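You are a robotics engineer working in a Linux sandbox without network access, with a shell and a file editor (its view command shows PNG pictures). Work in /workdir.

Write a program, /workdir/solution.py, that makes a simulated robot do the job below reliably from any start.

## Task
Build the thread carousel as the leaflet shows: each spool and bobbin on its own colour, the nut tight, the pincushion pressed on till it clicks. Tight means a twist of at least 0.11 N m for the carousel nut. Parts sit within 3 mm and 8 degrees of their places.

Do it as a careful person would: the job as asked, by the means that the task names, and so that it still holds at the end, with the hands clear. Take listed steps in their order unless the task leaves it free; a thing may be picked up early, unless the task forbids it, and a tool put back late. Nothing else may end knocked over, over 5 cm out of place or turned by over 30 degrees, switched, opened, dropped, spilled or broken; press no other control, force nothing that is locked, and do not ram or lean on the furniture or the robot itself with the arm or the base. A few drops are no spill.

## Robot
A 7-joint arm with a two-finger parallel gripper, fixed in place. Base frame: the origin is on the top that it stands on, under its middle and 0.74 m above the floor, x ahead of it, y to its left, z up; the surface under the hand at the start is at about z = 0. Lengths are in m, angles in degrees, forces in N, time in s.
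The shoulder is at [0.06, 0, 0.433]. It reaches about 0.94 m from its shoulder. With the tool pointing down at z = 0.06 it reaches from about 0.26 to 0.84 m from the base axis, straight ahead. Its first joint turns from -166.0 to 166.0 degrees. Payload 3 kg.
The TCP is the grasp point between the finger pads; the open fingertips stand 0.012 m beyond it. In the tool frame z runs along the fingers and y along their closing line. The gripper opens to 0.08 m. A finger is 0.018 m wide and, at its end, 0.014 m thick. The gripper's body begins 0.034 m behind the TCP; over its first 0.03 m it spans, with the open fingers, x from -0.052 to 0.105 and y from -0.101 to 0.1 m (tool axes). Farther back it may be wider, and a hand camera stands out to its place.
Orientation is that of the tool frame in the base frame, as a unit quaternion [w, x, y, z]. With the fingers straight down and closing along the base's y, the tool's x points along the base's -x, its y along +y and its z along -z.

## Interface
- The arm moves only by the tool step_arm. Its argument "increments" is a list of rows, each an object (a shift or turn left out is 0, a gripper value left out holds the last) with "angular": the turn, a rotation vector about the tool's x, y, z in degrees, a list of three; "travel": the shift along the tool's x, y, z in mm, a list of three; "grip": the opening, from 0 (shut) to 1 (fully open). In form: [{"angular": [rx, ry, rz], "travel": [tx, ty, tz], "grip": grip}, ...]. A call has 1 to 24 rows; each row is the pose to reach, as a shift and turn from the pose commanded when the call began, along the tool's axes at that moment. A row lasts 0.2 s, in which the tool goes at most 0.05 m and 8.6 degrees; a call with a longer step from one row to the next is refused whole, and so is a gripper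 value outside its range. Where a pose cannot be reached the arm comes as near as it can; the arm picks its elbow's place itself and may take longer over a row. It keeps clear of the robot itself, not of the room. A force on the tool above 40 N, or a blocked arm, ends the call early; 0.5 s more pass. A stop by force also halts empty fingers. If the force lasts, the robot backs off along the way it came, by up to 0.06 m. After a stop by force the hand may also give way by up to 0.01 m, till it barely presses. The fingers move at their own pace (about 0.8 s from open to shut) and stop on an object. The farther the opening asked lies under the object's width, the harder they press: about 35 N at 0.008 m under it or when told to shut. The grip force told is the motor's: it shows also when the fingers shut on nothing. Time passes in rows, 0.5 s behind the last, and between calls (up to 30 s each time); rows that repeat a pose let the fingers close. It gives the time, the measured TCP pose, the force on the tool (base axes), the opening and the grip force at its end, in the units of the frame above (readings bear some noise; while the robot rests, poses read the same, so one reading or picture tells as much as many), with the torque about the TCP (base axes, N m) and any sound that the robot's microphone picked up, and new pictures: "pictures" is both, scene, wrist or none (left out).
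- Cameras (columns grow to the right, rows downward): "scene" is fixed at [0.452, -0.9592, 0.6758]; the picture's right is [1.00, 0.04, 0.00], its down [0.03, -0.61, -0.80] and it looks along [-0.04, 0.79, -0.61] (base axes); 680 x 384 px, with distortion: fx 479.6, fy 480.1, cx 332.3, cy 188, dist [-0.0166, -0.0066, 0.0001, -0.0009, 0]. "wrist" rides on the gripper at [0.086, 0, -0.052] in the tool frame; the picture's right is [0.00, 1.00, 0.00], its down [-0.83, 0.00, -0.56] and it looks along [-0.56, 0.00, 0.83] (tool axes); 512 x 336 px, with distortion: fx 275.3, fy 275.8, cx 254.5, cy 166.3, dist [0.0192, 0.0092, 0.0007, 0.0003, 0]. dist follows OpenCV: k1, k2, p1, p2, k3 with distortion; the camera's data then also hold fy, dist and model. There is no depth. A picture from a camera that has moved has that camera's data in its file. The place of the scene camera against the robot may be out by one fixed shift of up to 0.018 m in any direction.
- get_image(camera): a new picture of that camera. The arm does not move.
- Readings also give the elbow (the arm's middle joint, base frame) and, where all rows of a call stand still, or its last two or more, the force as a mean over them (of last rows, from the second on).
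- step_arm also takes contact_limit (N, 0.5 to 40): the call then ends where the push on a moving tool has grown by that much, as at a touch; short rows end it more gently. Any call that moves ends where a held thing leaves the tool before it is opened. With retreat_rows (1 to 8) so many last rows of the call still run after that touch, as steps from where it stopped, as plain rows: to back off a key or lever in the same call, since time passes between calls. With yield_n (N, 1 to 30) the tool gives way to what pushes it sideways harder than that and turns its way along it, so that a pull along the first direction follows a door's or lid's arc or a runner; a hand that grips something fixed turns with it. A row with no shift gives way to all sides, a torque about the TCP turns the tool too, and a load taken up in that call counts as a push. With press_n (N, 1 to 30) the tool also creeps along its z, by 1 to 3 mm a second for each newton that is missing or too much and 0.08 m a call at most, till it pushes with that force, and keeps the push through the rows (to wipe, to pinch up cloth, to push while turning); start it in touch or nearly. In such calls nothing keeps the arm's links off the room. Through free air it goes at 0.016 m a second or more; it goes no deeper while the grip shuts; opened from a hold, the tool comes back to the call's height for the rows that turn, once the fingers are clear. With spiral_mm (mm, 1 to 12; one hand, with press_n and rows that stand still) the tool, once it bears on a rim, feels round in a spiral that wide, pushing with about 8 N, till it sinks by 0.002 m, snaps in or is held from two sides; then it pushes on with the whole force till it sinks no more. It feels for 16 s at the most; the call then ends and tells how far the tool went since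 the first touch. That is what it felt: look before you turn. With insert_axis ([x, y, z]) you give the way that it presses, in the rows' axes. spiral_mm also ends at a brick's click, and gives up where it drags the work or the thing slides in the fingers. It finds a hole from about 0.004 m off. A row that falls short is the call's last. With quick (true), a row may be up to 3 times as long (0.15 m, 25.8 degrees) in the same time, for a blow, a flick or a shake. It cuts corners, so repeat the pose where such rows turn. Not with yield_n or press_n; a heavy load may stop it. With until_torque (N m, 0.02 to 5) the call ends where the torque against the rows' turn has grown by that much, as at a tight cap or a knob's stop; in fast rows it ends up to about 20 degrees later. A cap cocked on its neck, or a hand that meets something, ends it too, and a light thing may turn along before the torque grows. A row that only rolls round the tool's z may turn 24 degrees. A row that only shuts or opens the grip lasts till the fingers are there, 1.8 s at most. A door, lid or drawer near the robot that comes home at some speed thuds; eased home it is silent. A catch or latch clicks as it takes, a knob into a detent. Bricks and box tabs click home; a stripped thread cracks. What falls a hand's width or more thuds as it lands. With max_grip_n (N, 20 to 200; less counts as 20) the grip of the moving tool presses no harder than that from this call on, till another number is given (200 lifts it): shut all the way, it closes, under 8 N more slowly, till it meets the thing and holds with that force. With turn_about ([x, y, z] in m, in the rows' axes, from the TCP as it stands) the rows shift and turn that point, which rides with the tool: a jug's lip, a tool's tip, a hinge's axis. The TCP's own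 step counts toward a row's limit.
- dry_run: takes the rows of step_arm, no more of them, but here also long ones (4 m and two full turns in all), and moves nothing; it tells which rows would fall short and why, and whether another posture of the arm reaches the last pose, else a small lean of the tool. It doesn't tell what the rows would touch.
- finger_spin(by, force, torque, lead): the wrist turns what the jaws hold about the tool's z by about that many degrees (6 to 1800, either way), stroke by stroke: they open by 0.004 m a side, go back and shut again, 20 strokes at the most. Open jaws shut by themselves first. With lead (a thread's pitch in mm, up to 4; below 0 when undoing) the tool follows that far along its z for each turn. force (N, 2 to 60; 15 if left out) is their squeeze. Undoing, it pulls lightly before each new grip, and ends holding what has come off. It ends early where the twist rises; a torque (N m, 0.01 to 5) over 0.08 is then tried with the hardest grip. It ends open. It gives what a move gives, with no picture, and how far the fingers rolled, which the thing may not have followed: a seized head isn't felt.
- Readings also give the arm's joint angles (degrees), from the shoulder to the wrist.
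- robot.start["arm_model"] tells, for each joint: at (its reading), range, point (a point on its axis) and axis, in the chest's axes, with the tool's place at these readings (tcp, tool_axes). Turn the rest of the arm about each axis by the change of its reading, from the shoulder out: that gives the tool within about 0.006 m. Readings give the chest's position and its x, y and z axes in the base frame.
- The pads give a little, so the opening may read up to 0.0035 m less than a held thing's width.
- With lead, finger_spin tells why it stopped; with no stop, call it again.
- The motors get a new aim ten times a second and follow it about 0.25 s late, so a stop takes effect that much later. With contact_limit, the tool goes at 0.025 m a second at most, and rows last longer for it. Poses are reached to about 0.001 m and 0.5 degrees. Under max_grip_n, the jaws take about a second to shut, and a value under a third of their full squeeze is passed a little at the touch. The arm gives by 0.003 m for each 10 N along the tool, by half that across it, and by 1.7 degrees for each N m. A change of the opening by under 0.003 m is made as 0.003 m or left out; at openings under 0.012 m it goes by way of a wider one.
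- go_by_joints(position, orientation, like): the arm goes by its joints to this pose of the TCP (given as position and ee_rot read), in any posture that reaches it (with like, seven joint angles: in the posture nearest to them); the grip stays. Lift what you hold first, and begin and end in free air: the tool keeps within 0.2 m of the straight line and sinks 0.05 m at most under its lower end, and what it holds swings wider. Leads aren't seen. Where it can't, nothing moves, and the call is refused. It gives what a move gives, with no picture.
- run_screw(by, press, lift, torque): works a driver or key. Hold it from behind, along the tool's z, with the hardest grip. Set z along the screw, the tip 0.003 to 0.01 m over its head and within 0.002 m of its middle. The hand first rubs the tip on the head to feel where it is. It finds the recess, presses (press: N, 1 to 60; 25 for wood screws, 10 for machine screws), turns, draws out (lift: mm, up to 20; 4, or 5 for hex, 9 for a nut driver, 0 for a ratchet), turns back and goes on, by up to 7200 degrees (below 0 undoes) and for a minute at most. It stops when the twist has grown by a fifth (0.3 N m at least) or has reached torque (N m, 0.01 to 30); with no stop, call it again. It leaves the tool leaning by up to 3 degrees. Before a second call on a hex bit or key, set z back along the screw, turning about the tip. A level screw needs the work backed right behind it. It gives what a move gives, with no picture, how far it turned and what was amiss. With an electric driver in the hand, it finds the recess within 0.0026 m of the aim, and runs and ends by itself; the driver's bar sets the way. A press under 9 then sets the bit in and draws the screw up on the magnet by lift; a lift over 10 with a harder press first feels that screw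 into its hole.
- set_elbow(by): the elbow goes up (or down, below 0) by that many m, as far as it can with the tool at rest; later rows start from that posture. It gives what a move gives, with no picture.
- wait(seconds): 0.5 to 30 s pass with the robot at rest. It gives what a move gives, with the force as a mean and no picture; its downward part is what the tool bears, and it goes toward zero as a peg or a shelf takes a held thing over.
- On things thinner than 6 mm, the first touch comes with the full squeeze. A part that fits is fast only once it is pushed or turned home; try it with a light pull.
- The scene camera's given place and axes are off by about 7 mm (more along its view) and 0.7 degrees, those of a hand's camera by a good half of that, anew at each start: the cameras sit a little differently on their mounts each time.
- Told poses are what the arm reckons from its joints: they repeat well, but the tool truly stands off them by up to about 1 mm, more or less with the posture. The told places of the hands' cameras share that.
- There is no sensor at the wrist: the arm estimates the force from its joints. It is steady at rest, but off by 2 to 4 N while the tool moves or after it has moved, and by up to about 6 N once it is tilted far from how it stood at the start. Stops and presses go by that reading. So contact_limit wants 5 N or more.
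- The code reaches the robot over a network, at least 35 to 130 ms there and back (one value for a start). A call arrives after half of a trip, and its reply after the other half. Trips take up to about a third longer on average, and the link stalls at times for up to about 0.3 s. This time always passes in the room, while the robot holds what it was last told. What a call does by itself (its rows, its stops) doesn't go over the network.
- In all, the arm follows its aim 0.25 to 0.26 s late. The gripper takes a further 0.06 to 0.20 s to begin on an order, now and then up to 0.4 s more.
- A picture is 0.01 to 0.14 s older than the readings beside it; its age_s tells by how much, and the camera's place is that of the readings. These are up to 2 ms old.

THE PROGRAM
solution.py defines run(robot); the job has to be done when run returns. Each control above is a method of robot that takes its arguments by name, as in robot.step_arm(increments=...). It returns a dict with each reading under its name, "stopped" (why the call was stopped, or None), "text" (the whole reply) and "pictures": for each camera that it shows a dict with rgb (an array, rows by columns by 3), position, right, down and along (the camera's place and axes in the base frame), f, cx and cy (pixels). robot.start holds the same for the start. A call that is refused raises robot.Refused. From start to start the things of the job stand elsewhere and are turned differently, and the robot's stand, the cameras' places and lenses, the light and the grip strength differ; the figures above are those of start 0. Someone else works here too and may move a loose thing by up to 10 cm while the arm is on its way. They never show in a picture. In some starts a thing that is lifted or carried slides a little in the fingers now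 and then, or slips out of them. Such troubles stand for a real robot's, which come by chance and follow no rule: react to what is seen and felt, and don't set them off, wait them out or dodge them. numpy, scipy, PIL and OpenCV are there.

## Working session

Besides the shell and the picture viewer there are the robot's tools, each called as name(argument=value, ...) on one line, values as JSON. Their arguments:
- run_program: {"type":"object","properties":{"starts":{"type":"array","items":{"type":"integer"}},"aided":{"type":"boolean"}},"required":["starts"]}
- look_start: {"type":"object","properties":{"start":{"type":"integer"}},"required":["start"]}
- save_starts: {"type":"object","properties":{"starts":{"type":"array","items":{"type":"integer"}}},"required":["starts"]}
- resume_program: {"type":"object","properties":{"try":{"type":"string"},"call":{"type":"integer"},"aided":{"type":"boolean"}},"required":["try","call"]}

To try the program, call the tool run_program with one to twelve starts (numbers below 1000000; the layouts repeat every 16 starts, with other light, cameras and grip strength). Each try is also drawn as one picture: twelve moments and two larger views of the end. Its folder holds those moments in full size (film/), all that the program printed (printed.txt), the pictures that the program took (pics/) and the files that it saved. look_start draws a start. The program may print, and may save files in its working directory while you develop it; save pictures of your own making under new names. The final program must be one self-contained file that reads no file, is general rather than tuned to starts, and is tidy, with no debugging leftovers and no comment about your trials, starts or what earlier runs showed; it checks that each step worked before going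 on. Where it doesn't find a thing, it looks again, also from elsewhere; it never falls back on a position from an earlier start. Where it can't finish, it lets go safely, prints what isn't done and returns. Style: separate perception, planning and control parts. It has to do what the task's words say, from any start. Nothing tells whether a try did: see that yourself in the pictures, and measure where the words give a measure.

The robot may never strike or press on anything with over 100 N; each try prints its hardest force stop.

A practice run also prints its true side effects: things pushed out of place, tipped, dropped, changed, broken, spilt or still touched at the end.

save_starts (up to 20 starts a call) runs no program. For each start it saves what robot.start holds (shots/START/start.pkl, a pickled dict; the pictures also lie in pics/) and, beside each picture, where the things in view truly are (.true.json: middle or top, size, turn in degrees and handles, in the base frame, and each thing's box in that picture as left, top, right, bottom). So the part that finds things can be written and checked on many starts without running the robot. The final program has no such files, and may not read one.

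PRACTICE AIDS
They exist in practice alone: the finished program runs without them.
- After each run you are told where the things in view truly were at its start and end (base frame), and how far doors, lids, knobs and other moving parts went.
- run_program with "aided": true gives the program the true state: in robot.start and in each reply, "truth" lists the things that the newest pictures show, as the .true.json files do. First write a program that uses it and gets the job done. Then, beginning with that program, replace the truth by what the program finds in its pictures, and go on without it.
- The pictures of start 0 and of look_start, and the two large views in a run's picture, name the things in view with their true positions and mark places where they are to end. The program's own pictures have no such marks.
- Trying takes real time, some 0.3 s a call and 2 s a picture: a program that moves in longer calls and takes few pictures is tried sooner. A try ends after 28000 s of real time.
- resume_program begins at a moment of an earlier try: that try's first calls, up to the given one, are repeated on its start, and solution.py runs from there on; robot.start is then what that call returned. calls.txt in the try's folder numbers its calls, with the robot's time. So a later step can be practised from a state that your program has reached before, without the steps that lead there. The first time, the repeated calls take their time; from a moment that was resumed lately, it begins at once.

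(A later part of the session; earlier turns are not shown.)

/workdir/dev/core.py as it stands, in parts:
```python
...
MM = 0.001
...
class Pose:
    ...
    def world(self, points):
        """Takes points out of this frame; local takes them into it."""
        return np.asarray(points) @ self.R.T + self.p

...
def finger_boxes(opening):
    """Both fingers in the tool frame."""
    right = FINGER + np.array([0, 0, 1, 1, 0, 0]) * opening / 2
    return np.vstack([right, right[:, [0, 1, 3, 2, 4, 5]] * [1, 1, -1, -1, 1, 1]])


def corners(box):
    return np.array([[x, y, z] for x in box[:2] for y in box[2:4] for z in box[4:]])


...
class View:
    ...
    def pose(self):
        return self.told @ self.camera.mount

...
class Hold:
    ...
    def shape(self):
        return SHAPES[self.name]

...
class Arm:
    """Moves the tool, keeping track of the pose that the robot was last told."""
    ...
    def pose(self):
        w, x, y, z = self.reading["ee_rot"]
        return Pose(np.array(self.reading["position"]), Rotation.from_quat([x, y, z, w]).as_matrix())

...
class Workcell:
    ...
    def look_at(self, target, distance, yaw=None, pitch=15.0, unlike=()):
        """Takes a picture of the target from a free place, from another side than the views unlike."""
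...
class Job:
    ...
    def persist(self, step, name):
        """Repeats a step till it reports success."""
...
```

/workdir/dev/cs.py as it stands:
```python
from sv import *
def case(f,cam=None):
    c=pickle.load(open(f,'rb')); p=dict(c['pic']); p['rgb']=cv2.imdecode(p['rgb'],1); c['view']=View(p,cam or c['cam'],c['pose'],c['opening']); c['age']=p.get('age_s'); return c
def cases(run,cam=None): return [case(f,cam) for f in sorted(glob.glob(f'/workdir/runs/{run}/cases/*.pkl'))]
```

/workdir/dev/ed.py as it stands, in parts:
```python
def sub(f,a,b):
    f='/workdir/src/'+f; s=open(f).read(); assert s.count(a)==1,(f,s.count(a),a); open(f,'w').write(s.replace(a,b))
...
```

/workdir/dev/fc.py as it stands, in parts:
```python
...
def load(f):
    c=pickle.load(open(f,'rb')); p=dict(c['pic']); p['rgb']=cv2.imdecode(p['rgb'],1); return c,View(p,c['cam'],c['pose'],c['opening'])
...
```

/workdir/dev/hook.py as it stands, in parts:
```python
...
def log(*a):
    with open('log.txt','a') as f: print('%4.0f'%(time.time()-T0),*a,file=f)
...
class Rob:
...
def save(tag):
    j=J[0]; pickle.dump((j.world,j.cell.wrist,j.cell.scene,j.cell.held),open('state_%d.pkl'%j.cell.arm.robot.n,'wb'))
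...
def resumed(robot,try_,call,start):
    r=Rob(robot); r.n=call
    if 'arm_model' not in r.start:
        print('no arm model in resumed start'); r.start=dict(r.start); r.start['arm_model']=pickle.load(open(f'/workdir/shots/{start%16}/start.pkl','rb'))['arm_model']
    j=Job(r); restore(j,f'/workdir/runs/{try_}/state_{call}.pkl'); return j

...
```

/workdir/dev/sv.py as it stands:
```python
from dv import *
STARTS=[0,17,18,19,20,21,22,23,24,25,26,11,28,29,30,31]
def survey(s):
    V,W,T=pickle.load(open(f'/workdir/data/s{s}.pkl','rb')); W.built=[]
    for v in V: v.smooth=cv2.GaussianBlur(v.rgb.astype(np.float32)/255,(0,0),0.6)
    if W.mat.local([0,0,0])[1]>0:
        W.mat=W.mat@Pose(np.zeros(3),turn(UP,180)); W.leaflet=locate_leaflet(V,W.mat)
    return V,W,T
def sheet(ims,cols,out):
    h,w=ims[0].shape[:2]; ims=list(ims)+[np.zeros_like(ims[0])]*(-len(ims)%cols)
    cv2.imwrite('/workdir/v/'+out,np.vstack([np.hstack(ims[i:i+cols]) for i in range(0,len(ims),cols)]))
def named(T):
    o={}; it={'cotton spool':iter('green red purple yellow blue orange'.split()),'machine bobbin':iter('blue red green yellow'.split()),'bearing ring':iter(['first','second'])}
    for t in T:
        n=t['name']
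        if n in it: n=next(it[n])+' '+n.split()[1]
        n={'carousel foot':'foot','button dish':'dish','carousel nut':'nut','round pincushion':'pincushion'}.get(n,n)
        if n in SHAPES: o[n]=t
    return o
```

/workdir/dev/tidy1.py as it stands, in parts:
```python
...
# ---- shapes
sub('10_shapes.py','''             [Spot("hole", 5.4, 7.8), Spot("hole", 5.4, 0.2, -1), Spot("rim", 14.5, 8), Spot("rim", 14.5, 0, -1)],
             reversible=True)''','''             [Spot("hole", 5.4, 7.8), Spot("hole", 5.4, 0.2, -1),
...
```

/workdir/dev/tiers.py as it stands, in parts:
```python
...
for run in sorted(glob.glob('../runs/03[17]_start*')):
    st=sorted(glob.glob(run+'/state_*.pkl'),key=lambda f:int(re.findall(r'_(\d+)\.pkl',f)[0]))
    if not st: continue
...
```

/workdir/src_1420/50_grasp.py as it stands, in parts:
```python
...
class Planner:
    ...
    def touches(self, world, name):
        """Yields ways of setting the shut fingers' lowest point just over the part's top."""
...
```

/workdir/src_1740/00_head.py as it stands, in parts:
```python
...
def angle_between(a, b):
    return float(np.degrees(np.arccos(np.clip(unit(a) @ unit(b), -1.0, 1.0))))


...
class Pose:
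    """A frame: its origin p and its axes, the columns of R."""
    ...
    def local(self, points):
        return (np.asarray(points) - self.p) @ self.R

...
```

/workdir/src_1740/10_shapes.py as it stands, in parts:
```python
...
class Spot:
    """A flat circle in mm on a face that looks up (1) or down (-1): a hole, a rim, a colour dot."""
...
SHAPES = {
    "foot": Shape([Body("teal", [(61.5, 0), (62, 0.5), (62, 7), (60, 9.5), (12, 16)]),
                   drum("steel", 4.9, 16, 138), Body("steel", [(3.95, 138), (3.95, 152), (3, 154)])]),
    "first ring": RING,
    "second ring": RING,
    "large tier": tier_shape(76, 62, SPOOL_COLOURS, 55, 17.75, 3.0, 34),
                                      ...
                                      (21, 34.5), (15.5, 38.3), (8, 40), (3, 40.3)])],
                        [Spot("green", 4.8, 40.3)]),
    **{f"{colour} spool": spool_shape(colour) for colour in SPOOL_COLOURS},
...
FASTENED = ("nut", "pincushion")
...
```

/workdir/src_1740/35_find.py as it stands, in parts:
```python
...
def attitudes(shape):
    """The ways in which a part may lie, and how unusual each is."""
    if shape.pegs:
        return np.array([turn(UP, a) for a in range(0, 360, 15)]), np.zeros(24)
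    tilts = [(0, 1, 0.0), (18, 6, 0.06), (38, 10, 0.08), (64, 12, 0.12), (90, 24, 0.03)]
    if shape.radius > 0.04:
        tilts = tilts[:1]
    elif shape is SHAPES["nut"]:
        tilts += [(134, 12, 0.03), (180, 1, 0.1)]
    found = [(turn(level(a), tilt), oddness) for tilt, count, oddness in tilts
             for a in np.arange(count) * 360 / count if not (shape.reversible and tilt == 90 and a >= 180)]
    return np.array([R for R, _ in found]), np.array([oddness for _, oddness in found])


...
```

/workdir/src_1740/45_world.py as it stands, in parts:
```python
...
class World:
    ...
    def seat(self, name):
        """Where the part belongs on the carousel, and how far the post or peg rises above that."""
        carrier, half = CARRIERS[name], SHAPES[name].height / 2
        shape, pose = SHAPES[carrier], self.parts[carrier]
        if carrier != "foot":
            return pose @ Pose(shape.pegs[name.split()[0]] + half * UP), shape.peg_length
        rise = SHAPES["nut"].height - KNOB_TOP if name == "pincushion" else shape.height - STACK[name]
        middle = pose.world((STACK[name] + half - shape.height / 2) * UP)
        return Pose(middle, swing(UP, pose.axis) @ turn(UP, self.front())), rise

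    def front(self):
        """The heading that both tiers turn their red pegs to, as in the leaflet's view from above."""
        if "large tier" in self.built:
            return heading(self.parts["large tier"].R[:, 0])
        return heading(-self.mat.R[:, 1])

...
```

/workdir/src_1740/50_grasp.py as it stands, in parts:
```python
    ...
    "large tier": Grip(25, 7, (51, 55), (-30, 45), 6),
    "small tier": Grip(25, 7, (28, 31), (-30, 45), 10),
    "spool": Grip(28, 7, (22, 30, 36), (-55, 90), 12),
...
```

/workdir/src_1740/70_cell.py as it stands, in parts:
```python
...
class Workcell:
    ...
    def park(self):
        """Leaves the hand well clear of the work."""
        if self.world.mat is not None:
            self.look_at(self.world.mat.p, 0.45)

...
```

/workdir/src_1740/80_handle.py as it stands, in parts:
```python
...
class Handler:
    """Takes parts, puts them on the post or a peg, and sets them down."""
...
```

```bash
cd /workdir/dev; cat > tilts.py <<'EOF'
from cs import *
import glob,re
seen={}
for d in sorted(glob.glob('/workdir/runs/05[034]_*')+glob.glob('/workdir/runs/04[467]_*')):
    n=int(d.split('start')[1]); 
    st=sorted(glob.glob(d+'/state_*.pkl'),key=lambda f:int(re.findall(r'state_(\d+)',f)[0]))
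    if not st or int(re.findall(r'state_(\d+)',st[0])[0])>60: continue
    seen[n%16]=pickle.load(open(st[0],'rb'))[0]
for k in sorted(seen):
    w=seen[k]; print(k,' '.join('%s:%.0f(%d,%d)'%(n.replace(' ','')[:9],angle_between(p.axis,UP),*(1e3*w.mat.local(p.p)[:2])) for n,p in w.parts.items() if n in('foot','large tier','small tier','dish','nut','pincushion')))
    print('    ',' '.join('%s:%.0f(%d,%d)'%(n[0]+n.split()[1][0],angle_between(p.axis,UP),*(1e3*w.mat.local(p.p)[:2])) for n,p in w.parts.items() if ('ring' in n or 'bobbin' in n or 'spool' in n) and angle_between(p.axis,UP)>3))
EOF
python tilts.py
```

```text
0 largetier:0(172,43) foot:0(1,-20) smalltier:0(-200,123) pincushio:0(344,127) dish:0(14,-138) nut:0(313,55)
     bb:90(332,-103) yb:27(362,-21) fr:30(173,-154)
1 largetier:0(170,44) foot:0(0,-20) smalltier:0(-104,84) pincushio:16(319,-164) dish:0(15,99) nut:0(288,117)
     ys:90(-278,-186) gb:90(211,-167) bb:90(242,-76) sr:24(-207,-155)
2 largetier:0(170,44) foot:0(0,-19) smalltier:0(-104,86) pincushio:0(335,-38) dish:0(15,100) nut:90(286,179)
     gs:90(-89,-184) rb:39(138,-72) fr:9(158,-75)
3 largetier:0(168,44) foot:0(-1,-21) smalltier:0(-134,66) pincushio:17(362,-84) dish:0(44,139) nut:0(109,-135)
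     gb:29(176,158) bb:27(279,160) yb:88(231,156) fr:21(-198,-160)
4 largetier:0(170,46) foot:0(0,-19) smalltier:0(-104,84) pincushio:0(293,95) dish:15(-72,-157) nut:0(16,107)
     fr:23(-190,-157)
5 largetier:0(169,46) foot:0(0,-18) smalltier:0(-105,87) pincushio:0(321,95) dish:0(14,102) nut:0(284,16)
     ys:90(-146,-183) ps:90(-16,-171) gb:36(258,-127) yb:32(140,-129)
6 largetier:0(171,45) foot:0(0,-18) smalltier:0(-104,86) pincushio:0(342,-34) dish:0(15,101) nut:0(271,-147)
     gs:90(-90,-187) yb:90(368,35) sr:21(-204,-156)
7 largetier:0(171,47) foot:0(1,-17) smalltier:0(-103,87) pincushio:0(309,83) dish:0(47,95) nut:0(305,-6)
     rb:90(147,-132) gb:44(118,158) fr:16(137,-160) sr:15(-72,-160)
8 largetier:0(168,45) foot:0(-1,-20) smalltier:0(-106,84) pincushio:20(237,-159) dish:0(-4,129) nut:0(304,80)
     rs:90(-234,-178) gs:90(61,-189) yb:30(177,-158)
9 largetier:0(170,42) foot:0(0,-21) smalltier:0(-104,83) pincushio:0(300,52) dish:0(5,120) nut:0(332,-41)
     ys:90(-221,-187) bb:41(357,95) yb:90(126,-167)
10 largetier:0(171,47) foot:0(0,-18) smalltier:0(-103,87) pincushio:23(361,-131) dish:0(15,102) nut:135(386,-11)
     gs:90(-64,-191) rb:31(213,160) sr:15(-10,-162)
11 largetier:0(167,46) foot:2(30,-163) smalltier:0(-107,86) pincushio:12(367,15) dish:0(11,101) nut:0(329,111)
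     ys:90(-174,-182) rb:90(278,168) bb:26(171,161)
12 largetier:0(169,47) foot:0(-5,-89) smalltier:0(-95,118) pincushio:21(359,71) dish:0(13,101) nut:0(277,-58)
     ys:90(-246,-187) gb:30(358,-118) sr:15(-181,-163)
13 largetier:0(170,44) foot:0(0,-19) smalltier:0(-104,85) pincushio:0(317,85) dish:0(15,100) nut:134(386,-82)
     bb:90(163,166)
14 largetier:0(171,45) foot:0(0,-19) smalltier:0(-104,86) pincushio:0(324,61) dish:0(15,101) nut:0(334,-6)
     bb:90(-214,-163) yb:33(331,-88)
15 largetier:0(170,46) foot:0(-7,-115) smalltier:0(-104,86) pincushio:0(295,102) dish:0(15,101) nut:9(43,164)
     rs:17(-256,-169) gs:90(-191,-186)
```

```bash
cd /workdir; sed -n '586,592p' runs/053_start7002/calls.txt | cut -c1-300; grep -A3 "slipped out" runs/05[034]_*/log.txt runs/04[4-7]*/log.txt | grep -E "inspect|seated|again" | cut -c1-150
```

```text
586 1304.4 s step_arm
587 1306.2 s step_arm
588 1307.4 s step_arm
589 1310.1 s go_by_joints
590 1311.3 s step_arm
591 1313.8 s go_by_joints
592 1315.0 s step_arm
runs/050_start6011/log.txt- 480  inspect second ring [300.5 547.8  11.9] tilt 0 err -
runs/050_start6012/log.txt- 133  inspect first ring [331.5 252.2  11.9] tilt 0 err -
runs/050_start6013/log.txt- 292  inspect yellow spool [396.5 168.8  29.1] tilt 0 err -
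runs/050_start6014/log.txt- 270  inspect yellow spool [211.9 210.2  29.1] tilt 0 err -
runs/053_start7002/log.txt-1353  inspect pincushion [333.1 320.2  28.2] tilt 0 err -
runs/053_start7004/log.txt- 398  inspect yellow spool [219.   84.8  14.6] tilt 90 err -
runs/053_start7007/log.txt- 247  inspect red spool [247.9 331.6  28.9] tilt 0 err -
runs/054_start7012/log.txt- 630  inspect blue spool [358.8  22.3  29.2] tilt 0 err -
runs/054_start7012/log.txt- 656  inspect blue spool [451.6 -31.3  14.6] tilt 90 err -
runs/054_start7014/log.txt- 985  inspect small tier [358.2 365.5  26. ] tilt 0 err -
runs/054_start7023/log.txt- 591  inspect orange spool [166.  357.2  28.9] tilt 0 err -
runs/054_start7023/log.txt- 617  inspect orange spool [227.6 376.9  22.5] tilt 90 err -
runs/054_start7039/log.txt- 243  inspect foot [454.  157.8  85. ] tilt 0 err -
runs/054_start7039/log.txt- 491  inspect large tier [652.  282.2  38.9] tilt 0 err -
runs/054_start7039/log.txt- 588  inspect red spool [311.  284.   22.5] tilt 90 err -
runs/054_start7039/log.txt- 796  inspect blue spool [214.4 409.4  29.1] tilt 0 err -
runs/054_start7048/log.txt- 801  inspect large tier [727.3 251.8  44.7] tilt 4 err -
runs/054_start7048/log.txt- 837  inspect large tier [728.  252.1  44.5] tilt 4 err -
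runs/054_start7048/log.txt-1234  inspect second ring [515.9 131.3  12. ] tilt 0 err -
runs/054_start7048/log.txt-1435  inspect blue bobbin [814.6 209.2  13.9] tilt 0 err -
runs/044_start4000/log.txt- 411  inspect yellow spool [ 357.6 -135.    30.4] tilt 0 err -
runs/044_start4007/log.txt- 576  inspect second ring [533.5 129.2  12.1] tilt 0 err -
runs/044_start4007/log.txt- 902  inspect blue bobbin [491.1 150.5  13.9] tilt 0 err -
runs/044_start4012/log.txt-1345  inspect pincushion [405.4 313.1  28.2] tilt 0 err -
runs/044_start4014/log.txt- 335  inspect orange spool [284.9 374.2  29. ] tilt 0 err -
runs/046_start5003/log.txt- 290  inspect first ring [299.8 547.   11.9] tilt 0 err -
runs/046_start5019/log.txt- 229  inspect large tier [357.7 221.2  38.9] tilt 0 err -
runs/047_start6004/log.txt- 257  inspect first ring [ 397.1 -250.3   24. ] tilt 0 err -
runs/047_start6007/log.txt- 391  inspect orange spool [298.4 297.4  22.6] tilt 90 err -
runs/047_start6008/log.txt-1433  inspect large tier [695.1 314.5  39.2] tilt 0 err -
runs/047_start6008/log.txt-1479  inspect red spool [290.2  99.5  14.6] tilt 90 err -
runs/047_start6009/log.txt- 428  inspect orange spool [210.4 231.   29. ] tilt 0 err -
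runs/047_start6009/log.txt- 477  find again yellow spool #209
runs/047_start6009/log.txt- 511  found again yellow spool [ 480.2 -215.9   14.5]
runs/047_start6009/log.txt- 740  inspect small tier [384.1 218.3  26.1] tilt 0 err -
runs/047_start6010/log.txt- 642  inspect second ring [447.7 104.7   4. ] tilt 0 err -
runs/047_start6010/log.txt- 669  inspect second ring [444.4 119.7  11.3] tilt 27 err -
runs/047_start6010/log.txt-1361  inspect pincushion [837.2 147.3  24.1] tilt 74 err -
runs/047_start6011/log.txt- 218  inspect foot [100.2 309.6  83.3] tilt 6 err -
```

```bash
cd /workdir; grep -E "== (pincushion|dish|nut)" runs/053_start7000/log.txt; cat > solution.py <<'EOF'
import sys; sys.path.insert(0,'/workdir/dev')
from hook import *
import core
def tumble(j,name,want):
    """dev: turn the part toward the tilt want"""
    P=j.planner
    def landings(hold):
        pitches = np.arange(-28, 76, 4)
        ups = np.column_stack([np.sin(np.radians(pitches)), 0 * pitches, -np.cos(np.radians(pitches))])
        fingers = np.vstack([corners(box) for box in finger_boxes(hold.width + 0.008)])
        touches, *hand = (berth - (points @ ups.T).min(0) for points, berth in (
            (hold.pose.world(hold.shape.points[::4]), 0), (fingers, 1.2 * MM), (P.BLOCKS, 3.5 * MM)))
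        falls = np.maximum(np.max(hand, axis=0) - touches, 0)
        tilts = np.degrees(np.arccos(np.clip(ups @ hold.pose.axis, -1, 1)))
        costs = np.abs(tilts-want)/8+300*falls
        return [(costs[k], pitches[k], touches[k] + falls[k]) for k in np.argsort(costs) if falls[k] < 0.006]
    P.landings=landings
    j.persist(j.move_aside,name)
    del P.landings
def run(robot):
    j=resumed(robot,'053_start7000',CALL,7000)
    tumble(j,'pincushion',80)
    tumble(j,'pincushion',180)
    j.cell.look_at(j.world.parts['pincushion'].p,0.2)
    save('')
EOF
n=$(grep -E "== pincushion" runs/053_start7000/log.txt | head -1 | sed 's/.*#//'); sed -i "s/CALL/$n/" solution.py; echo $n
```

```text
 933 == dish #477
 966 == nut #506
 994 == nut #526
1312 == pincushion #561
561
```

resume_program(try="053_start7000", call=561)

```text
start 7000: the program ran to its end; ended at 1361 s after 45 calls; force stops 0; side effects: none; picture: runs/055_start7000/film.png
truly, at the start (base frame, m): carousel foot middle [0.525, 0.252, 0.085], turned -1.0 degrees; bearing ring middle [0.243, 0.185, 0.012], turned 5.0 degrees; bearing ring middle [0.515, 0.132, 0.012], turned 136.0 degrees; large tier middle [0.696, 0.315, 0.039], turned -1.0 degrees; cotton spool middle [0.585, 0.082, 0.014], turned -6.0 degrees; cotton spool middle [0.289, 0.099, 0.014], turned 179.0 degrees; cotton spool middle [0.328, 0.235, 0.029], turned -102.0 degrees; cotton spool middle [0.417, 0.226, 0.029], turned -179.0 degrees; cotton spool middle [0.328, 0.35, 0.029], turned 149.0 degrees; cotton spool middle [0.23, 0.312, 0.029], turned -74.0 degrees; small tier middle [0.422, 0.359, 0.026], turned -1.0 degrees; machine bobbin middle [0.824, 0.196, 0.014], turned 179.0 degrees; machine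 bobbin middle [0.652, 0.204, 0.014], turned -151.0 degrees; machine bobbin middle [0.885, 0.157, 0.006], turned 16.0 degrees; machine bobbin middle [0.702, 0.11, 0.01], turned -157.0 degrees; button dish middle [0.525, 0.401, 0.014], turned -73.0 degrees
truly, at the end (base frame, m): carousel foot middle [0.525, 0.252, 0.085], turned -1.0 degrees; large tier middle [0.525, 0.252, 0.063], turned -2.0 degrees; cotton spool middle [0.527, 0.307, 0.061], turned 43.0 degrees; cotton spool middle [0.523, 0.197, 0.061], turned -77.0 degrees; cotton spool middle [0.476, 0.226, 0.061], turned 66.0 degrees; cotton spool middle [0.574, 0.278, 0.061], turned -161.0 degrees; cotton spool middle [0.478, 0.281, 0.061], turned -93.0 degrees; cotton spool middle [0.572, 0.223, 0.061], turned -130.0 degrees; small tier middle [0.525, 0.252, 0.12], turned 0.0 degrees; machine bobbin middle [0.489, 0.252, 0.116], turned 120.0 degrees; machine bobbin middle [0.525, 0.216, 0.116], turned -140.0 degrees; machine bobbin middle [0.526, 0.288, 0.116], turned -105.0 degrees; machine bobbin middle [0.561, 0.251, 0.116], turned -165.0 degrees; button dish middle [0.525, 0.252, 0.144], turned 16.0 degrees; carousel nut middle [0.525, 0.252, 0.166], turned 47.0 degrees; round pincushion middle [0.332, 0.341, 0.027], turned 114.0 degrees
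```

```bash
cd /workdir; cut -c1-170 runs/055_start7000/log.txt; ls runs/055_start7000/pics | tail -3; cat /tmp/v.py
```

```text
 621 == aside pincushion #561
 625  inspect pincushion [761.1 107.5  24.9] tilt 20 err -
 625  pick psi -20  c0.3(y-89 p0 r0 o63)
 627  confirm [ 0.1 -0.1  0.1] - #570
 641  in hand [1.8 0.2 6.8] told [ 0.1 -0.5  0.1] d [0. 0. 0.] psi -18.4 y -0.1 p0.92 e0.56 s1.6 o49.2 err - #580
 644  let go at [319.1 335.   32.4] F [-1.4, -2.1, 0.6] #581
 649 == aside pincushion #583
 652  inspect pincushion [318.9 330.7  32.9] tilt 76 err -
 653  pick psi -86  c5.8(y38 p-10 r0 o63)
 655  confirm [-0.1  0.  -0. ] - #591
 667  in hand [5.5 0.7 3.6] told [0.2 0.1 0.1] d [ 0.2  0.5 -0. ] psi -85.9 y -5.3 p0.68 e0.61 s1.7 o48.8 err - #601
 670  let go at [318.4 335.6  34.2] F [-1.4, -1.1, -0.3] #602
658_wrist.png
663_wrist.json
663_wrist.png
import sys; sys.path.insert(0,'/workdir/dev')
from cs import *
import glob,os
run=sys.argv[1]; ims=[]
for n in map(int,sys.argv[3:]):
    c=case(f'/workdir/runs/{run}/cases/{n:04d}.pkl'); v=c['view']; name=sys.argv[2]
    p=c['pose']@c['held'].pose if c['held'] else c['world'].parts[name]
    x,y=v.project(p.p[None])[0]; r=int(1.7*SHAPES[name].reach*v.f[0]/norm(v.pose.p-p.p))
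    im=cv2.getRectSubPix(np.ascontiguousarray(v.rgb[...,::-1]),(2*r,2*r),(float(x),float(y))); im=cv2.resize(im,(200,200),interpolation=cv2.INTER_CUBIC)
    cv2.putText(im,str(n),(3,15),0,.5,(0,255,255)); ims.append(im)
sheet(ims,min(6,len(ims)),'a.png')
```

```bash
cd /workdir; ls runs | tail -3; ls runs/055_start7000 runs/055_start7000/cases | head -40; head -c 300 solution.py
```

```text
054_start7048
054_start7051
055_start7000
runs/055_start7000:
calls.txt
cases
film
film.png
log.txt
pics
printed.txt
solution.py
state_561.pkl
state_583.pkl
state_606.pkl

runs/055_start7000/cases:
0564.pkl
0566.pkl
0570.pkl
0572.pkl
0580.pkl
0585.pkl
0587.pkl
0591.pkl
0594.pkl
0601.pkl
0606.pkl
import sys; sys.path.insert(0,'/workdir/dev')
from hook import *
import core
def tumble(j,name,want):
    """dev: turn the part toward the tilt want"""
    P=j.planner
    def landings(hold):
        pitches = np.arange(-28, 76, 4)
        ups = np.column_stack([np.sin(np.radians(pitches)), 0 * pitc
```

View /workdir/runs/055_start7000/pics/663_wrist.png

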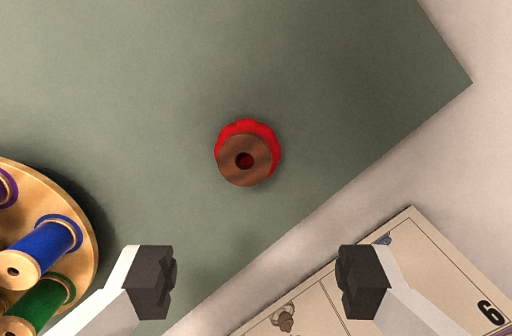

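```bash
cd /workdir/dev; cat > /tmp/e4.py <<'EOF'
from ed import *
sub('35_find.py','''    elif shape is SHAPES["nut"]:
''','''    elif any(shape is SHAPES[name] for name in FASTENED):
''')
sub('10_shapes.py','''                        [Spot("green", 4.8, 40.3)]),''','''                        [Spot("green", 4.8, 40.3), Spot("hole", 6.0, 0.1, -1)]),''')
EOF
PYTHONPATH=. python /tmp/e4.py; cd ..; ./build.sh
cat > solution.py <<'EOF'
import sys; sys.path.insert(0,'/workdir/dev')
from hook import *
def run(robot):
    j=resumed(robot,'055_start7000',606,7000)
    p=j.world.parts['pincushion']; j.world.parts['pincushion']=Pose(np.array([*p.p[:2],0.028]))
    j.persist(j.build,'pincushion'); j.cell.park()
EOF
tail -2 runs/055_start7000/calls.txt
```

```text
605 1360.0 s go_by_joints
606 1360.8 s step_arm
```

resume_program(try="055_start7000", call=606)

```text
start 7000: the program ran to its end; ended at 1512 s after 72 calls; force stops 0; side effects: none; picture: runs/056_start7000/film.png
truly, at the start (base frame, m): carousel foot middle [0.525, 0.252, 0.085], turned -1.0 degrees; bearing ring middle [0.243, 0.185, 0.012], turned 5.0 degrees; bearing ring middle [0.515, 0.132, 0.012], turned 136.0 degrees; large tier middle [0.696, 0.315, 0.039], turned -1.0 degrees; cotton spool middle [0.585, 0.082, 0.014], turned -6.0 degrees; cotton spool middle [0.289, 0.099, 0.014], turned 179.0 degrees; cotton spool middle [0.328, 0.235, 0.029], turned -102.0 degrees; cotton spool middle [0.417, 0.226, 0.029], turned -179.0 degrees; cotton spool middle [0.328, 0.35, 0.029], turned 149.0 degrees; cotton spool middle [0.23, 0.312, 0.029], turned -74.0 degrees; small tier middle [0.422, 0.359, 0.026], turned -1.0 degrees; machine bobbin middle [0.824, 0.196, 0.014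], turned 179.0 degrees; machine bobbin middle [0.652, 0.204, 0.014], turned -151.0 degrees; machine bobbin middle [0.885, 0.157, 0.006], turned 16.0 degrees; machine bobbin middle [0.702, 0.11, 0.01], turned -157.0 degrees; button dish middle [0.525, 0.401, 0.014], turned -73.0 degrees
truly, at the end (base frame, m): carousel foot middle [0.525, 0.252, 0.085], turned -1.0 degrees; large tier middle [0.525, 0.252, 0.063], turned -2.0 degrees; cotton spool middle [0.527, 0.307, 0.061], turned 43.0 degrees; cotton spool middle [0.524, 0.197, 0.061], turned -77.0 degrees; cotton spool middle [0.477, 0.226, 0.061], turned 66.0 degrees; cotton spool middle [0.574, 0.278, 0.061], turned -161.0 degrees; cotton spool middle [0.479, 0.281, 0.061], turned -93.0 degrees; cotton spool middle [0.572, 0.224, 0.061], turned -130.0 degrees; small tier middle [0.526, 0.252, 0.12], turned 0.0 degrees; machine bobbin middle [0.49, 0.252, 0.116], turned 120.0 degrees; machine bobbin middle [0.526, 0.216, 0.116], turned -140.0 degrees; machine bobbin middle [0.526, 0.288, 0.116], turned -105.0 degrees; machine bobbin middle [0.562, 0.251, 0.116], turned -165.0 degrees; button dish middle [0.525, 0.252, 0.144], turned 16.0 degrees; carousel nut middle [0.525, 0.252, 0.166], turned 47.0 degrees; round pincushion middle [0.525, 0.252, 0.191], turned -34.0 degrees
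```

```bash
cd /workdir; cut -c1-170 runs/056_start7000/log.txt
```

```text
  33 == pincushion #606
  41  inspect pincushion [331.5 342.9  28.1] tilt 180 err -
  41 == aside pincushion #614
  51  pick psi 152  c10.1(y-122 p-28 r0 o63)
  56  confirm [ 0.4  0.3 -0.3] - #618
  72  in hand [-2.6  0.4  0. ] told [ 0.6 -0.2 -0.1] d [-0.4  0.2  0.3] psi 152.3 y -0.1 p0.92 e0.43 s1.1 o48.8 err - #626
  75  let go at [318.6 335.   32.9] F [-0.1, -2.8, -0.2] #627
  77 == pincushion #629
  81  inspect pincushion [323.1 339.5  33. ] tilt 76 err -
  81 == aside pincushion #633
  82  pick psi 66  c1.6(y42 p-10 r0 o63)
  84  confirm [-0.2  0.1 -0.5] - #637
  94  in hand [-3.7  0.2  4.8] told [-0.  -0.2  0.2] d [0. 0. 0.] psi 64.5 y -0.0 p0.91 e0.54 s1.4 o49.2 err - #647
  97  let go at [318.4 334.8  30.1] F [-1.1, -2.1, 1.5] #648
 100 == pincushion #650
 103  inspect pincushion [319.2 336.   28.1] tilt 0 err -
 104  pick psi 0  c0.0(y61 p0 r0 o63)
 106  confirm [-0.2 -0.1 -0. ] - #658
 112  thread c0.0(y43 p0 r0 o57) #662
 116  in hand [0.4 0.3 7.5] told [-0.1  0.3  0.3] d [0. 0. 0.] psi 0.3 y 0.0 p0.90 e0.55 s1.6 o48.8 err - #667
 116  carrier True p0.94 e0.81 s1.2 yaw -90.4 err -
 119  in hand [0.4 0.3 7.5] told [-0.2  0.3 -0.2] d [0. 0. 0.] psi 0.3 y 0.0 p0.91 e0.56 s1.6 o48.8 err - #669
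 119  carrier True p0.89 e0.84 s1.2 yaw -90.3 err -
 123  lower (0, 0) end 0.0 got 2.1 rise 10.5  #670
 123  press [525.4 251.9 200.3]
 135    #673 step_arm stopped:  heard: snap F [-7.0, -4.1, 20.3] 
 140  pressed None True [525.4 252.2 199.1] F [0.4, -0.5, 0.7] #674
 140  let go at [524.9 252.2 191.6] F [0.4, -0.5, 0.7] #674
```

```bash
cd /workdir; cat > solution.py <<'EOF'
import sys; sys.path.insert(0,'/workdir/dev')
from hook import *
def run(robot):
    j=resumed(robot,'056_start7000',650,7000)
    note=Arm.note
    def deaf(s,r,t=None):
        a=note(s,r,t); s.clicked=False; log('      z %.1f told %.1f F'%(1e3*s.pose.p[2],1e3*s.told.p[2]),r['ft_force'],r.get('heard'),(r['stopped'] or '')[:40]); return a
    Arm.note=deaf
    j.persist(j.build,'pincushion'); j.cell.park()
EOF
```

```text
(no output)
```

resume_program(try="056_start7000", call=650)

```text
start 7000: the program ran to its end; ended at 1520 s after 33 calls; force stops 0; side effects: none; picture: runs/057_start7000/film.png
truly, at the start (base frame, m): carousel foot middle [0.525, 0.252, 0.085], turned -1.0 degrees; bearing ring middle [0.243, 0.185, 0.012], turned 5.0 degrees; bearing ring middle [0.515, 0.132, 0.012], turned 136.0 degrees; large tier middle [0.696, 0.315, 0.039], turned -1.0 degrees; cotton spool middle [0.585, 0.082, 0.014], turned -6.0 degrees; cotton spool middle [0.289, 0.099, 0.014], turned 179.0 degrees; cotton spool middle [0.328, 0.235, 0.029], turned -102.0 degrees; cotton spool middle [0.417, 0.226, 0.029], turned -179.0 degrees; cotton spool middle [0.328, 0.35, 0.029], turned 149.0 degrees; cotton spool middle [0.23, 0.312, 0.029], turned -74.0 degrees; small tier middle [0.422, 0.359, 0.026], turned -1.0 degrees; machine bobbin middle [0.824, 0.196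, 0.014], turned 179.0 degrees; machine bobbin middle [0.652, 0.204, 0.014], turned -151.0 degrees; machine bobbin middle [0.885, 0.157, 0.006], turned 16.0 degrees; machine bobbin middle [0.702, 0.11, 0.01], turned -157.0 degrees; button dish middle [0.525, 0.401, 0.014], turned -73.0 degrees
truly, at the end (base frame, m): carousel foot middle [0.526, 0.253, 0.085], turned -1.0 degrees; large tier middle [0.526, 0.253, 0.063], turned -2.0 degrees; cotton spool middle [0.528, 0.307, 0.061], turned 43.0 degrees; cotton spool middle [0.524, 0.197, 0.061], turned -77.0 degrees; cotton spool middle [0.477, 0.227, 0.061], turned 66.0 degrees; cotton spool middle [0.574, 0.278, 0.061], turned -161.0 degrees; cotton spool middle [0.479, 0.282, 0.061], turned -94.0 degrees; cotton spool middle [0.573, 0.224, 0.061], turned -130.0 degrees; small tier middle [0.526, 0.252, 0.12], turned 0.0 degrees; machine bobbin middle [0.49, 0.253, 0.116], turned 120.0 degrees; machine bobbin middle [0.526, 0.217, 0.116], turned -140.0 degrees; machine bobbin middle [0.527, 0.288, 0.116], turned -105.0 degrees; machine bobbin middle [0.562, 0.252, 0.116], turned -165.0 degrees; button dish middle [0.526, 0.253, 0.144], turned 16.0 degrees; carousel nut middle [0.526, 0.253, 0.166], turned 47.0 degrees; round pincushion middle [0.526, 0.253, 0.191], turned -34.0 degrees
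```

```bash
cd /workdir; sed -n '/ press /,$p' runs/057_start7000/log.txt | cut -c1-170 | head -40
```

```text
  57  press [525.8 252.4 199.9]
  60       z 199.8 told 195.4 F [-2.0, -2.1, 9.7] None 
  64       z 199.7 told 193.4 F [-4.1, -3.3, 14.6] None 
  67    #673 step_arm stopped:  heard: snap F [-6.6, -4.5, 17.8] 
  67       z 198.6 told 191.4 F [-6.6, -4.5, 17.8] snap 
  70       z 198.6 told 189.4 F [-7.5, -5.2, 21.9] None 
  73       z 198.6 told 187.4 F [-9.3, -6.1, 26.5] None 
  76       z 198.5 told 185.4 F [-9.2, -5.3, 30.2] None 
  79       z 198.1 told 183.4 F [-10.8, -6.1, 34.2] None 
  84       z 198.1 told 198.1 F [0.6, -1.1, 0.6] None 
  88       z 198.1 told 198.1 F [0.8, -1.0, 0.0] None stopped in row 6: the force on the tool 
  88  pressed None False [526.3 252.9 198.1] F [0.8, -1.0, 0.0] #679
  88  let go at [525.5 252.6 191.1] F [0.8, -1.0, 0.0] #679
  89       z 198.1 told 198.1 F [1.1, -0.5, 0.2] None 
  89       z 244.0 told 243.6 F [1.0, -0.9, 0.2] None 
  90       z 362.6 told 362.7 F [0.7, -0.2, -0.7] None 
  90       z 362.6 told 362.7 F [0.6, -0.1, -0.7] None 
```

```bash
cd /workdir; cat > solution.py <<'EOF'
import sys; sys.path.insert(0,'/workdir/dev')
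from hook import *
import hook, core
def run(robot):
    r=Rob(robot); r.start=dict(r.start); pics=dict(r.start['pictures']); sc=dict(pics['scene'])
    rgb=sc['rgb'].copy(); rgb[:]=np.percentile(rgb.reshape(-1,3),97,axis=0).astype(rgb.dtype); sc['rgb']=rgb; pics['scene']=sc; r.start['pictures']=pics
    aim=Handler.aim
    def bad(s):
        if s.cell.held.name=='large tier': raise ValueError('injected fault')
        return aim(s)
    Handler.aim=bad
    core.run(r)
EOF
```

```text
(no output)
```

run_program(starts=[1,11], aided=true)

```text
start 1: the program ran to its end; ended at 16 s after 8 calls; force stops 0; side effects: none; picture: runs/058_start1/film.png
truly, at the start (base frame, m): carousel foot middle [0.56, 0.161, 0.085], turned 2.0 degrees; bearing ring middle [0.291, 0.154, 0.012], turned 141.0 degrees; bearing ring middle [0.354, 0.02, 0.01], turned 138.0 degrees; large tier middle [0.728, 0.23, 0.039], turned 2.0 degrees; cotton spool middle [0.386, 0.158, 0.029], turned 156.0 degrees; cotton spool middle [0.441, 0.037, 0.029], turned -167.0 degrees; cotton spool middle [0.495, 0.059, 0.029], turned -57.0 degrees; cotton spool middle [0.284, -0.013, 0.014], turned 178.0 degrees; cotton spool middle [0.261, 0.293, 0.029], turned -92.0 degrees; cotton spool middle [0.319, 0.272, 0.029], turned -162.0 degrees; small tier middle [0.452, 0.263, 0.026], turned 2.0 degrees; machine bobbin middle [0.803, 0.11, 0.018], turned 178.0 degrees; machine bobbin middle [0.635, 0.057, 0.014], turned -88.0 degrees; machine bobbin middle [0.774, 0.018, 0.01], turned 4.0 degrees; machine bobbin middle [0.734, 0.084, 0.024], turned -79.0 degrees; button dish middle [0.571, 0.281, 0.014], turned 2.0 degrees
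truly, at the end (base frame, m): carousel foot middle [0.56, 0.161, 0.085], turned 2.0 degrees; bearing ring middle [0.291, 0.154, 0.012], turned 141.0 degrees; bearing ring middle [0.354, 0.02, 0.01], turned 138.0 degrees; large tier middle [0.728, 0.23, 0.039], turned 2.0 degrees; cotton spool middle [0.386, 0.158, 0.029], turned 156.0 degrees; cotton spool middle [0.441, 0.037, 0.029], turned -167.0 degrees; cotton spool middle [0.495, 0.059, 0.029], turned -57.0 degrees; cotton spool middle [0.284, -0.013, 0.014], turned 178.0 degrees; cotton spool middle [0.261, 0.293, 0.029], turned -92.0 degrees; cotton spool middle [0.319, 0.272, 0.029], turned -162.0 degrees; small tier middle [0.452, 0.263, 0.026], turned 2.0 degrees; machine bobbin middle [0.803, 0.11, 0.018], turned 178.0 degrees; machine bobbin middle [0.635, 0.057, 0.014], turned -88.0 degrees; machine bobbin middle [0.774, 0.018, 0.01], turned 4.0 degrees; machine bobbin middle [0.734, 0.084, 0.024], turned -79.0 degrees; button dish middle [0.571, 0.281, 0.014], turned 2.0 degrees

start 11: the program ran to its end; ended at 16 s after 8 calls; force stops 0; side effects: none; picture: runs/058_start11/film.png
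truly, at the start (base frame, m): carousel foot middle [0.1, 0.309, 0.083], turned -83.0 degrees; bearing ring middle [0.244, 0.352, 0.012], turned -117.0 degrees; bearing ring middle [0.238, 0.503, 0.012], turned 175.0 degrees; large tier middle [0.318, 0.17, 0.039], turned -90.0 degrees; cotton spool middle [0.197, 0.559, 0.029], turned -134.0 degrees; cotton spool middle [0.258, 0.453, 0.029], turned 167.0 degrees; cotton spool middle [0.109, 0.441, 0.021], turned -107.0 degrees; cotton spool middle [0.09, 0.513, 0.014], turned -83.0 degrees; cotton spool middle [0.388, 0.641, 0.029], turned 16.0 degrees; cotton spool middle [0.305, 0.64, 0.029], turned 176.0 degrees; small tier middle [0.358, 0.445, 0.026], turned -90.0 degrees; machine bobbin middle [0.433, 0.166, 0.01], turned 62.0 degrees; machine bobbin middle [0.44, 0.059, 0.01], turned 96.0 degrees; machine bobbin middle [0.234, 0.068, 0.014], turned 96.0 degrees; machine bobbin middle [0.259, 0.315, 0.014], turned -82.0 degrees; button dish middle [0.373, 0.325, 0.014], turned -90.0 degrees
truly, at the end (base frame, m): carousel foot middle [0.1, 0.309, 0.083], turned -83.0 degrees; bearing ring middle [0.244, 0.352, 0.012], turned -117.0 degrees; bearing ring middle [0.238, 0.503, 0.012], turned 175.0 degrees; large tier middle [0.318, 0.17, 0.039], turned -90.0 degrees; cotton spool middle [0.197, 0.559, 0.029], turned -134.0 degrees; cotton spool middle [0.258, 0.453, 0.029], turned 167.0 degrees; cotton spool middle [0.109, 0.441, 0.021], turned -107.0 degrees; cotton spool middle [0.09, 0.513, 0.014], turned -83.0 degrees; cotton spool middle [0.388, 0.641, 0.029], turned 16.0 degrees; cotton spool middle [0.305, 0.64, 0.029], turned 176.0 degrees; small tier middle [0.358, 0.445, 0.026], turned -90.0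 degrees; machine bobbin middle [0.433, 0.166, 0.01], turned 62.0 degrees; machine bobbin middle [0.44, 0.059, 0.01], turned 96.0 degrees; machine bobbin middle [0.234, 0.068, 0.014], turned 96.0 degrees; machine bobbin middle [0.259, 0.315, 0.014], turned -82.0 degrees; button dish middle [0.373, 0.325, 0.014], turned -90.0 degrees
  return _methods._mean(a, axis=axis, dtype=dtype,
  ret = ret.dtype.type(ret / rcount)
  ret = um.true_divide(
```

```bash
cd /workdir; for d in runs/058_*; do echo $d; grep -E '!!|stock|==|let go' $d/log.txt | cut -c1-170; done
```

```text
runs/058_start1
   7 !! Stopped: the mat is not in sight.
   7 !! Not done: foot, first ring, large tier, red spool, orange spool, yellow spool, green spool, blue spool, purple spool, second ring, small tier, red bobbin, yellow 
runs/058_start11
   7 !! Stopped: the mat is not in sight.
   7 !! Not done: foot, first ring, large tier, red spool, orange spool, yellow spool, green spool, blue spool, purple spool, second ring, small tier, red bobbin, yellow 
```

```bash
cd /workdir; cat src/30_board.py src/20_view.py; ls runs/058_start1/pics runs/058_start1/cases; python mont.py v/a.png 4 0.6 runs/058_start1/pics/*wrist.png runs/058_start11/pics/*wrist.png
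```

```text
# =============================================================================
# Perception: the mat and the leaflet
# =============================================================================

def brightest_colour(view):
    """The tint of the pale surfaces that fill most of a wide view."""
    pixels = view.smooth[view.open > 0][::7]
    pale = pixels[(pixels.max(1) < 0.97) & (pixels.min(1) > 0.7 * pixels.max(1))]
    pale = pale[pale.sum(1) >= np.median(pale.sum(1))]
    return np.median(pale / pale.mean(1, keepdims=True), axis=0)


def mat_likeness(view):
    """1 where a pixel looks like the grey-green mat, -1 where it looks like the pale table."""
    rgb = cv2.GaussianBlur(view.smooth, (0, 0), 1.0) / view.camera.white + 0.02
    green, blue = np.log(rgb[..., 1] / rgb[..., 0]), np.log(rgb[..., 1] / rgb[..., 2])
    light = rgb.mean(2)
    burnt_out = view.smooth.max(2) > 0.93
    mat = (green > 0.05) & (blue > -0.1) & (blue < 0.35) & (light > 0.15) & ~burnt_out
    table = (np.abs(green) < 0.05) & (np.abs(blue) < 0.12) & (light > 0.4) | burnt_out
    return (mat.astype(np.float32) - table) * view.open


def on_plane(view, image, points):
    """The image as it lies on a grid of points, zero where the view does not reach."""
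    pixels = view.project(points)
    return view.sample(image, pixels) * (view.shows(pixels) & (view.pose.local(points)[..., 2] > 0.05))


def locate_mat(views, near, span, turns, cell):
    """The mat's pose in the arm's reach, within span of the pose near and at one of the turns."""
    length, width = np.rint(2 * MAT[[1, 3]] / cell / 2).astype(int) * 2
    border = 2 * int(np.ceil(0.012 / cell))
    x, y = np.meshgrid(*(np.arange(-n, n) * cell + cell / 2
                         for n in (int((span + 0.4) / cell), int((span + 0.2) / cell))))
    images = [mat_likeness(view) for view in views]
    best = (-np.inf, None)
    for angle in turns:
        frame = near @ Pose(np.zeros(3), turn(UP, angle))
        grid = frame.world(np.dstack([x, y, np.full_like(x, MAT[5])]))
        votes = sum(on_plane(view, image, grid) for view, image in zip(views, images))
        votes = np.clip(votes, -1, 1).astype(np.float32)
        inside, wider = (cv2.boxFilter(votes, -1, (length + k, width + k), normalize=False,
                                       borderType=cv2.BORDER_CONSTANT) for k in (0, border))
        merit = (2 * inside - wider) / (length * width) * (np.hypot(grid[..., 0], grid[..., 1]) < 0.78)
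        at = np.unravel_index(merit.argmax(), merit.shape)
        if merit[at] > best[0]:
            best = (merit[at], frame @ Pose(np.array([x[at] - cell / 2, y[at] - cell / 2, 0.0])))
    return best[1] if best[0] > 0.25 else None


def leaflet_pose(mat, along=0.0, back=0.0, twist=0.0):
    return mat @ Pose(LEAFLET_PLACE + [along, back, 0], turn(UP, twist) @ turn([1, 0, 0], LEAFLET_LEAN))


def ink(view, width, blur):
    """How much darker each pixel is than the paper within about this many pixels."""
    light = view.smooth.min(2)
    paper = cv2.morphologyEx(light, cv2.MORPH_CLOSE, np.ones((width, width)))
    depth = np.minimum((paper - light) / (paper + 0.05), 0.08 if width < 10 else 0.6) * view.open
    return cv2.GaussianBlur(depth.astype(np.float32), (0, 0), blur)


def locate_leaflet(views, mat):
    """Matches the darkest drawings on the sheet, then the grid that frames its twelve panels."""
    x, y = (c.ravel() for c in np.meshgrid(np.arange(-195, 200, 10), np.arange(15, 270, 10)))
    drawn = np.max([np.clip(0.5 + (r - np.hypot(x - u, y - v)) / 10, 0, 1) for u, v, r in DRAWINGS], axis=0)
    drawings = (np.column_stack([x, y, 0 * x]) * MM, drawn - 1.3 * drawn.mean())
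    lines = [(x, y, 1, 0) for x in range(-200, 201, 100) for y in range(20, 270, 14)]
    lines += [(x, y, 0, 1) for x in range(-190, 200, 20) for y in (10, 97, 184, 271)]
    on, across = (np.pad(np.array(lines)[:, k:k + 2], ((0, 0), (0, 1))) for k in (0, 2))
    grid = (np.vstack([on, on + 4 * across, on - 4 * across]) * MM, np.repeat([1, -0.5, -0.5], len(on)))
    stages = ((drawings, 61, 2.0, (0.16, 0.05, 8), (33, 11, 5)),
              (drawings, 61, 1.0, (0.009, 0.009, 3), (7, 7, 7)),
              (grid, 5, 0.8, (0.004, 0.004, 1), (7, 7, 5)))
    best = np.zeros(3)
    for (probes, weights), width, blur, spans, counts in stages:
        images = [ink(view, width, blur) for view in views]
        along, back, twists = (middle + span * np.linspace(-1, 1, count)
                               for middle, span, count in zip(best, spans, counts))
        shifts = np.array([(a, b) for a in along for b in back])
        found = []
        for twist in twists:
            points = leaflet_pose(mat, twist=twist).world(probes) + (shifts @ mat.R[:, :2].T)[:, None]
            merit = sum(on_plane(view, image, points) for view, image in zip(views, images)) @ weights
            found.append((merit.max(), *shifts[merit.argmax()], twist))
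        best = np.array(max(found)[1:])
    return leaflet_pose(mat, *best)

# =============================================================================
# Perception: pictures
# =============================================================================

class Camera:
    """What is learnt about one camera: how it truly sits on its mount, and what it sees as white."""

    def __init__(self):
        self.mount = Pose(np.zeros(3))
        self.white = np.ones(3, np.float32)


class View:
    """One picture with its geometry. For the hand's camera, the tool's pose and opening are given."""

    def __init__(self, picture, camera, tool=None, opening=None):
        self.camera, self.tool = camera, tool
        self.rgb = np.asarray(picture["rgb"])
        self.size = np.array(self.rgb.shape[1::-1])
        u, _, vt = np.linalg.svd(np.column_stack([picture[k] for k in ("right", "down", "along")]))
        self.told = tool @ CAMERA if tool else Pose(np.array(picture["position"], float), u @ vt)
        self.f = np.array([picture["f"], picture.get("fy", picture["f"])])
        self.centre = np.array([picture["cx"], picture["cy"]])
        self.dist = np.array(picture.get("dist", np.zeros(5)), float)
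        self.smooth = cv2.GaussianBlur(self.rgb.astype(np.float32) / 255, (0, 0), 0.6)
        self.cache = {}
        self.open = np.zeros(self.rgb.shape[:2], np.uint8)
        self.open[2:-2, 2:-2] = 1
        if tool:
            for box in finger_boxes(opening):
                outward = [0, 0, 0, 2 * MM, 0, 0] if box[3] > 0 else [0, 0, -2 * MM, 0, 0, 0]
                self.fill(self.open, self.tool.world(corners(box + outward)), 0)

    @property
    def pose(self):
        return self.told @ self.camera.mount

    def project(self, points):
        q = self.pose.local(points)
        xy = q[..., :2] / np.maximum(q[..., 2:], 1e-3)
        x, y = xy[..., 0], xy[..., 1]
        r2 = np.minimum(x * x + y * y, 3.0)
        k1, k2, p1, p2, k3 = self.dist
        bend = np.stack([2 * p1 * x * y + p2 * (r2 + 2 * x * x),
                         2 * p2 * x * y + p1 * (r2 + 2 * y * y)], -1)
        radial = 1 + r2 * (k1 + r2 * (k2 + r2 * k3))
        return np.clip((xy * radial[..., None] + bend) * self.f + self.centre, -1e4, 1e4)

    def rays(self, pixels):
        xy = cv2.undistortPoints(((np.reshape(pixels, (-1, 1, 2)) - self.centre) / self.f),
                                 np.eye(3), self.dist)[:, 0]
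        return unit(np.column_stack([xy, np.ones(len(xy))])) @ self.pose.R.T

    def at_height(self, pixels, z):
        """Where the pixels' rays come down to this height."""
        rays, eye = self.rays(pixels), self.pose.p
        return eye + rays * (z - eye[2]) / np.minimum(rays[:, 2:], -0.05)

    def fill(self, mask, points, value):
        """Paints the outline of a convex thing."""
        points = points[self.pose.local(points)[:, 2] > 0.01]
        if len(points) > 2:
            hull = cv2.convexHull(self.project(points).astype(np.float32))
            cv2.fillConvexPoly(mask, np.int32(hull * 16), value, cv2.LINE_8, 4)

    def shows(self, pixels):
        at = np.clip(np.rint(pixels).astype(int), 0, self.size - 1)
        return self.open[at[..., 1], at[..., 0]] > 0

    def sample(self, image, pixels):
        pixels = np.asarray(pixels, np.float32)
        flat = pixels.reshape(-1, pixels.shape[-2], 2)
        values = cv2.remap(image, flat, None, cv2.INTER_LINEAR, borderMode=cv2.BORDER_REPLICATE)
        return values.reshape(pixels.shape[:-1] + image.shape[2:])

    def channels(self):
        """Lightness and two colour differences, in which edges are measured."""
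        if "channels" not in self.cache:
            mix = np.array([[1 / 3, 1 / 3, 1 / 3], [1, -1, 0], [0.5, 0.5, -1]], np.float32)
            self.cache["channels"] = self.smooth @ mix.T
        return self.cache["channels"]

runs/058_start1/cases:
0002.pkl
0004.pkl
0006.pkl
0008.pkl

runs/058_start1/pics:
000_scene.json
000_scene.png
000_wrist.json
000_wrist.png
002_wrist.json
002_wrist.png
005_wrist.json
005_wrist.png
007_wrist.json
007_wrist.png
010_wrist.json
010_wrist.png
```

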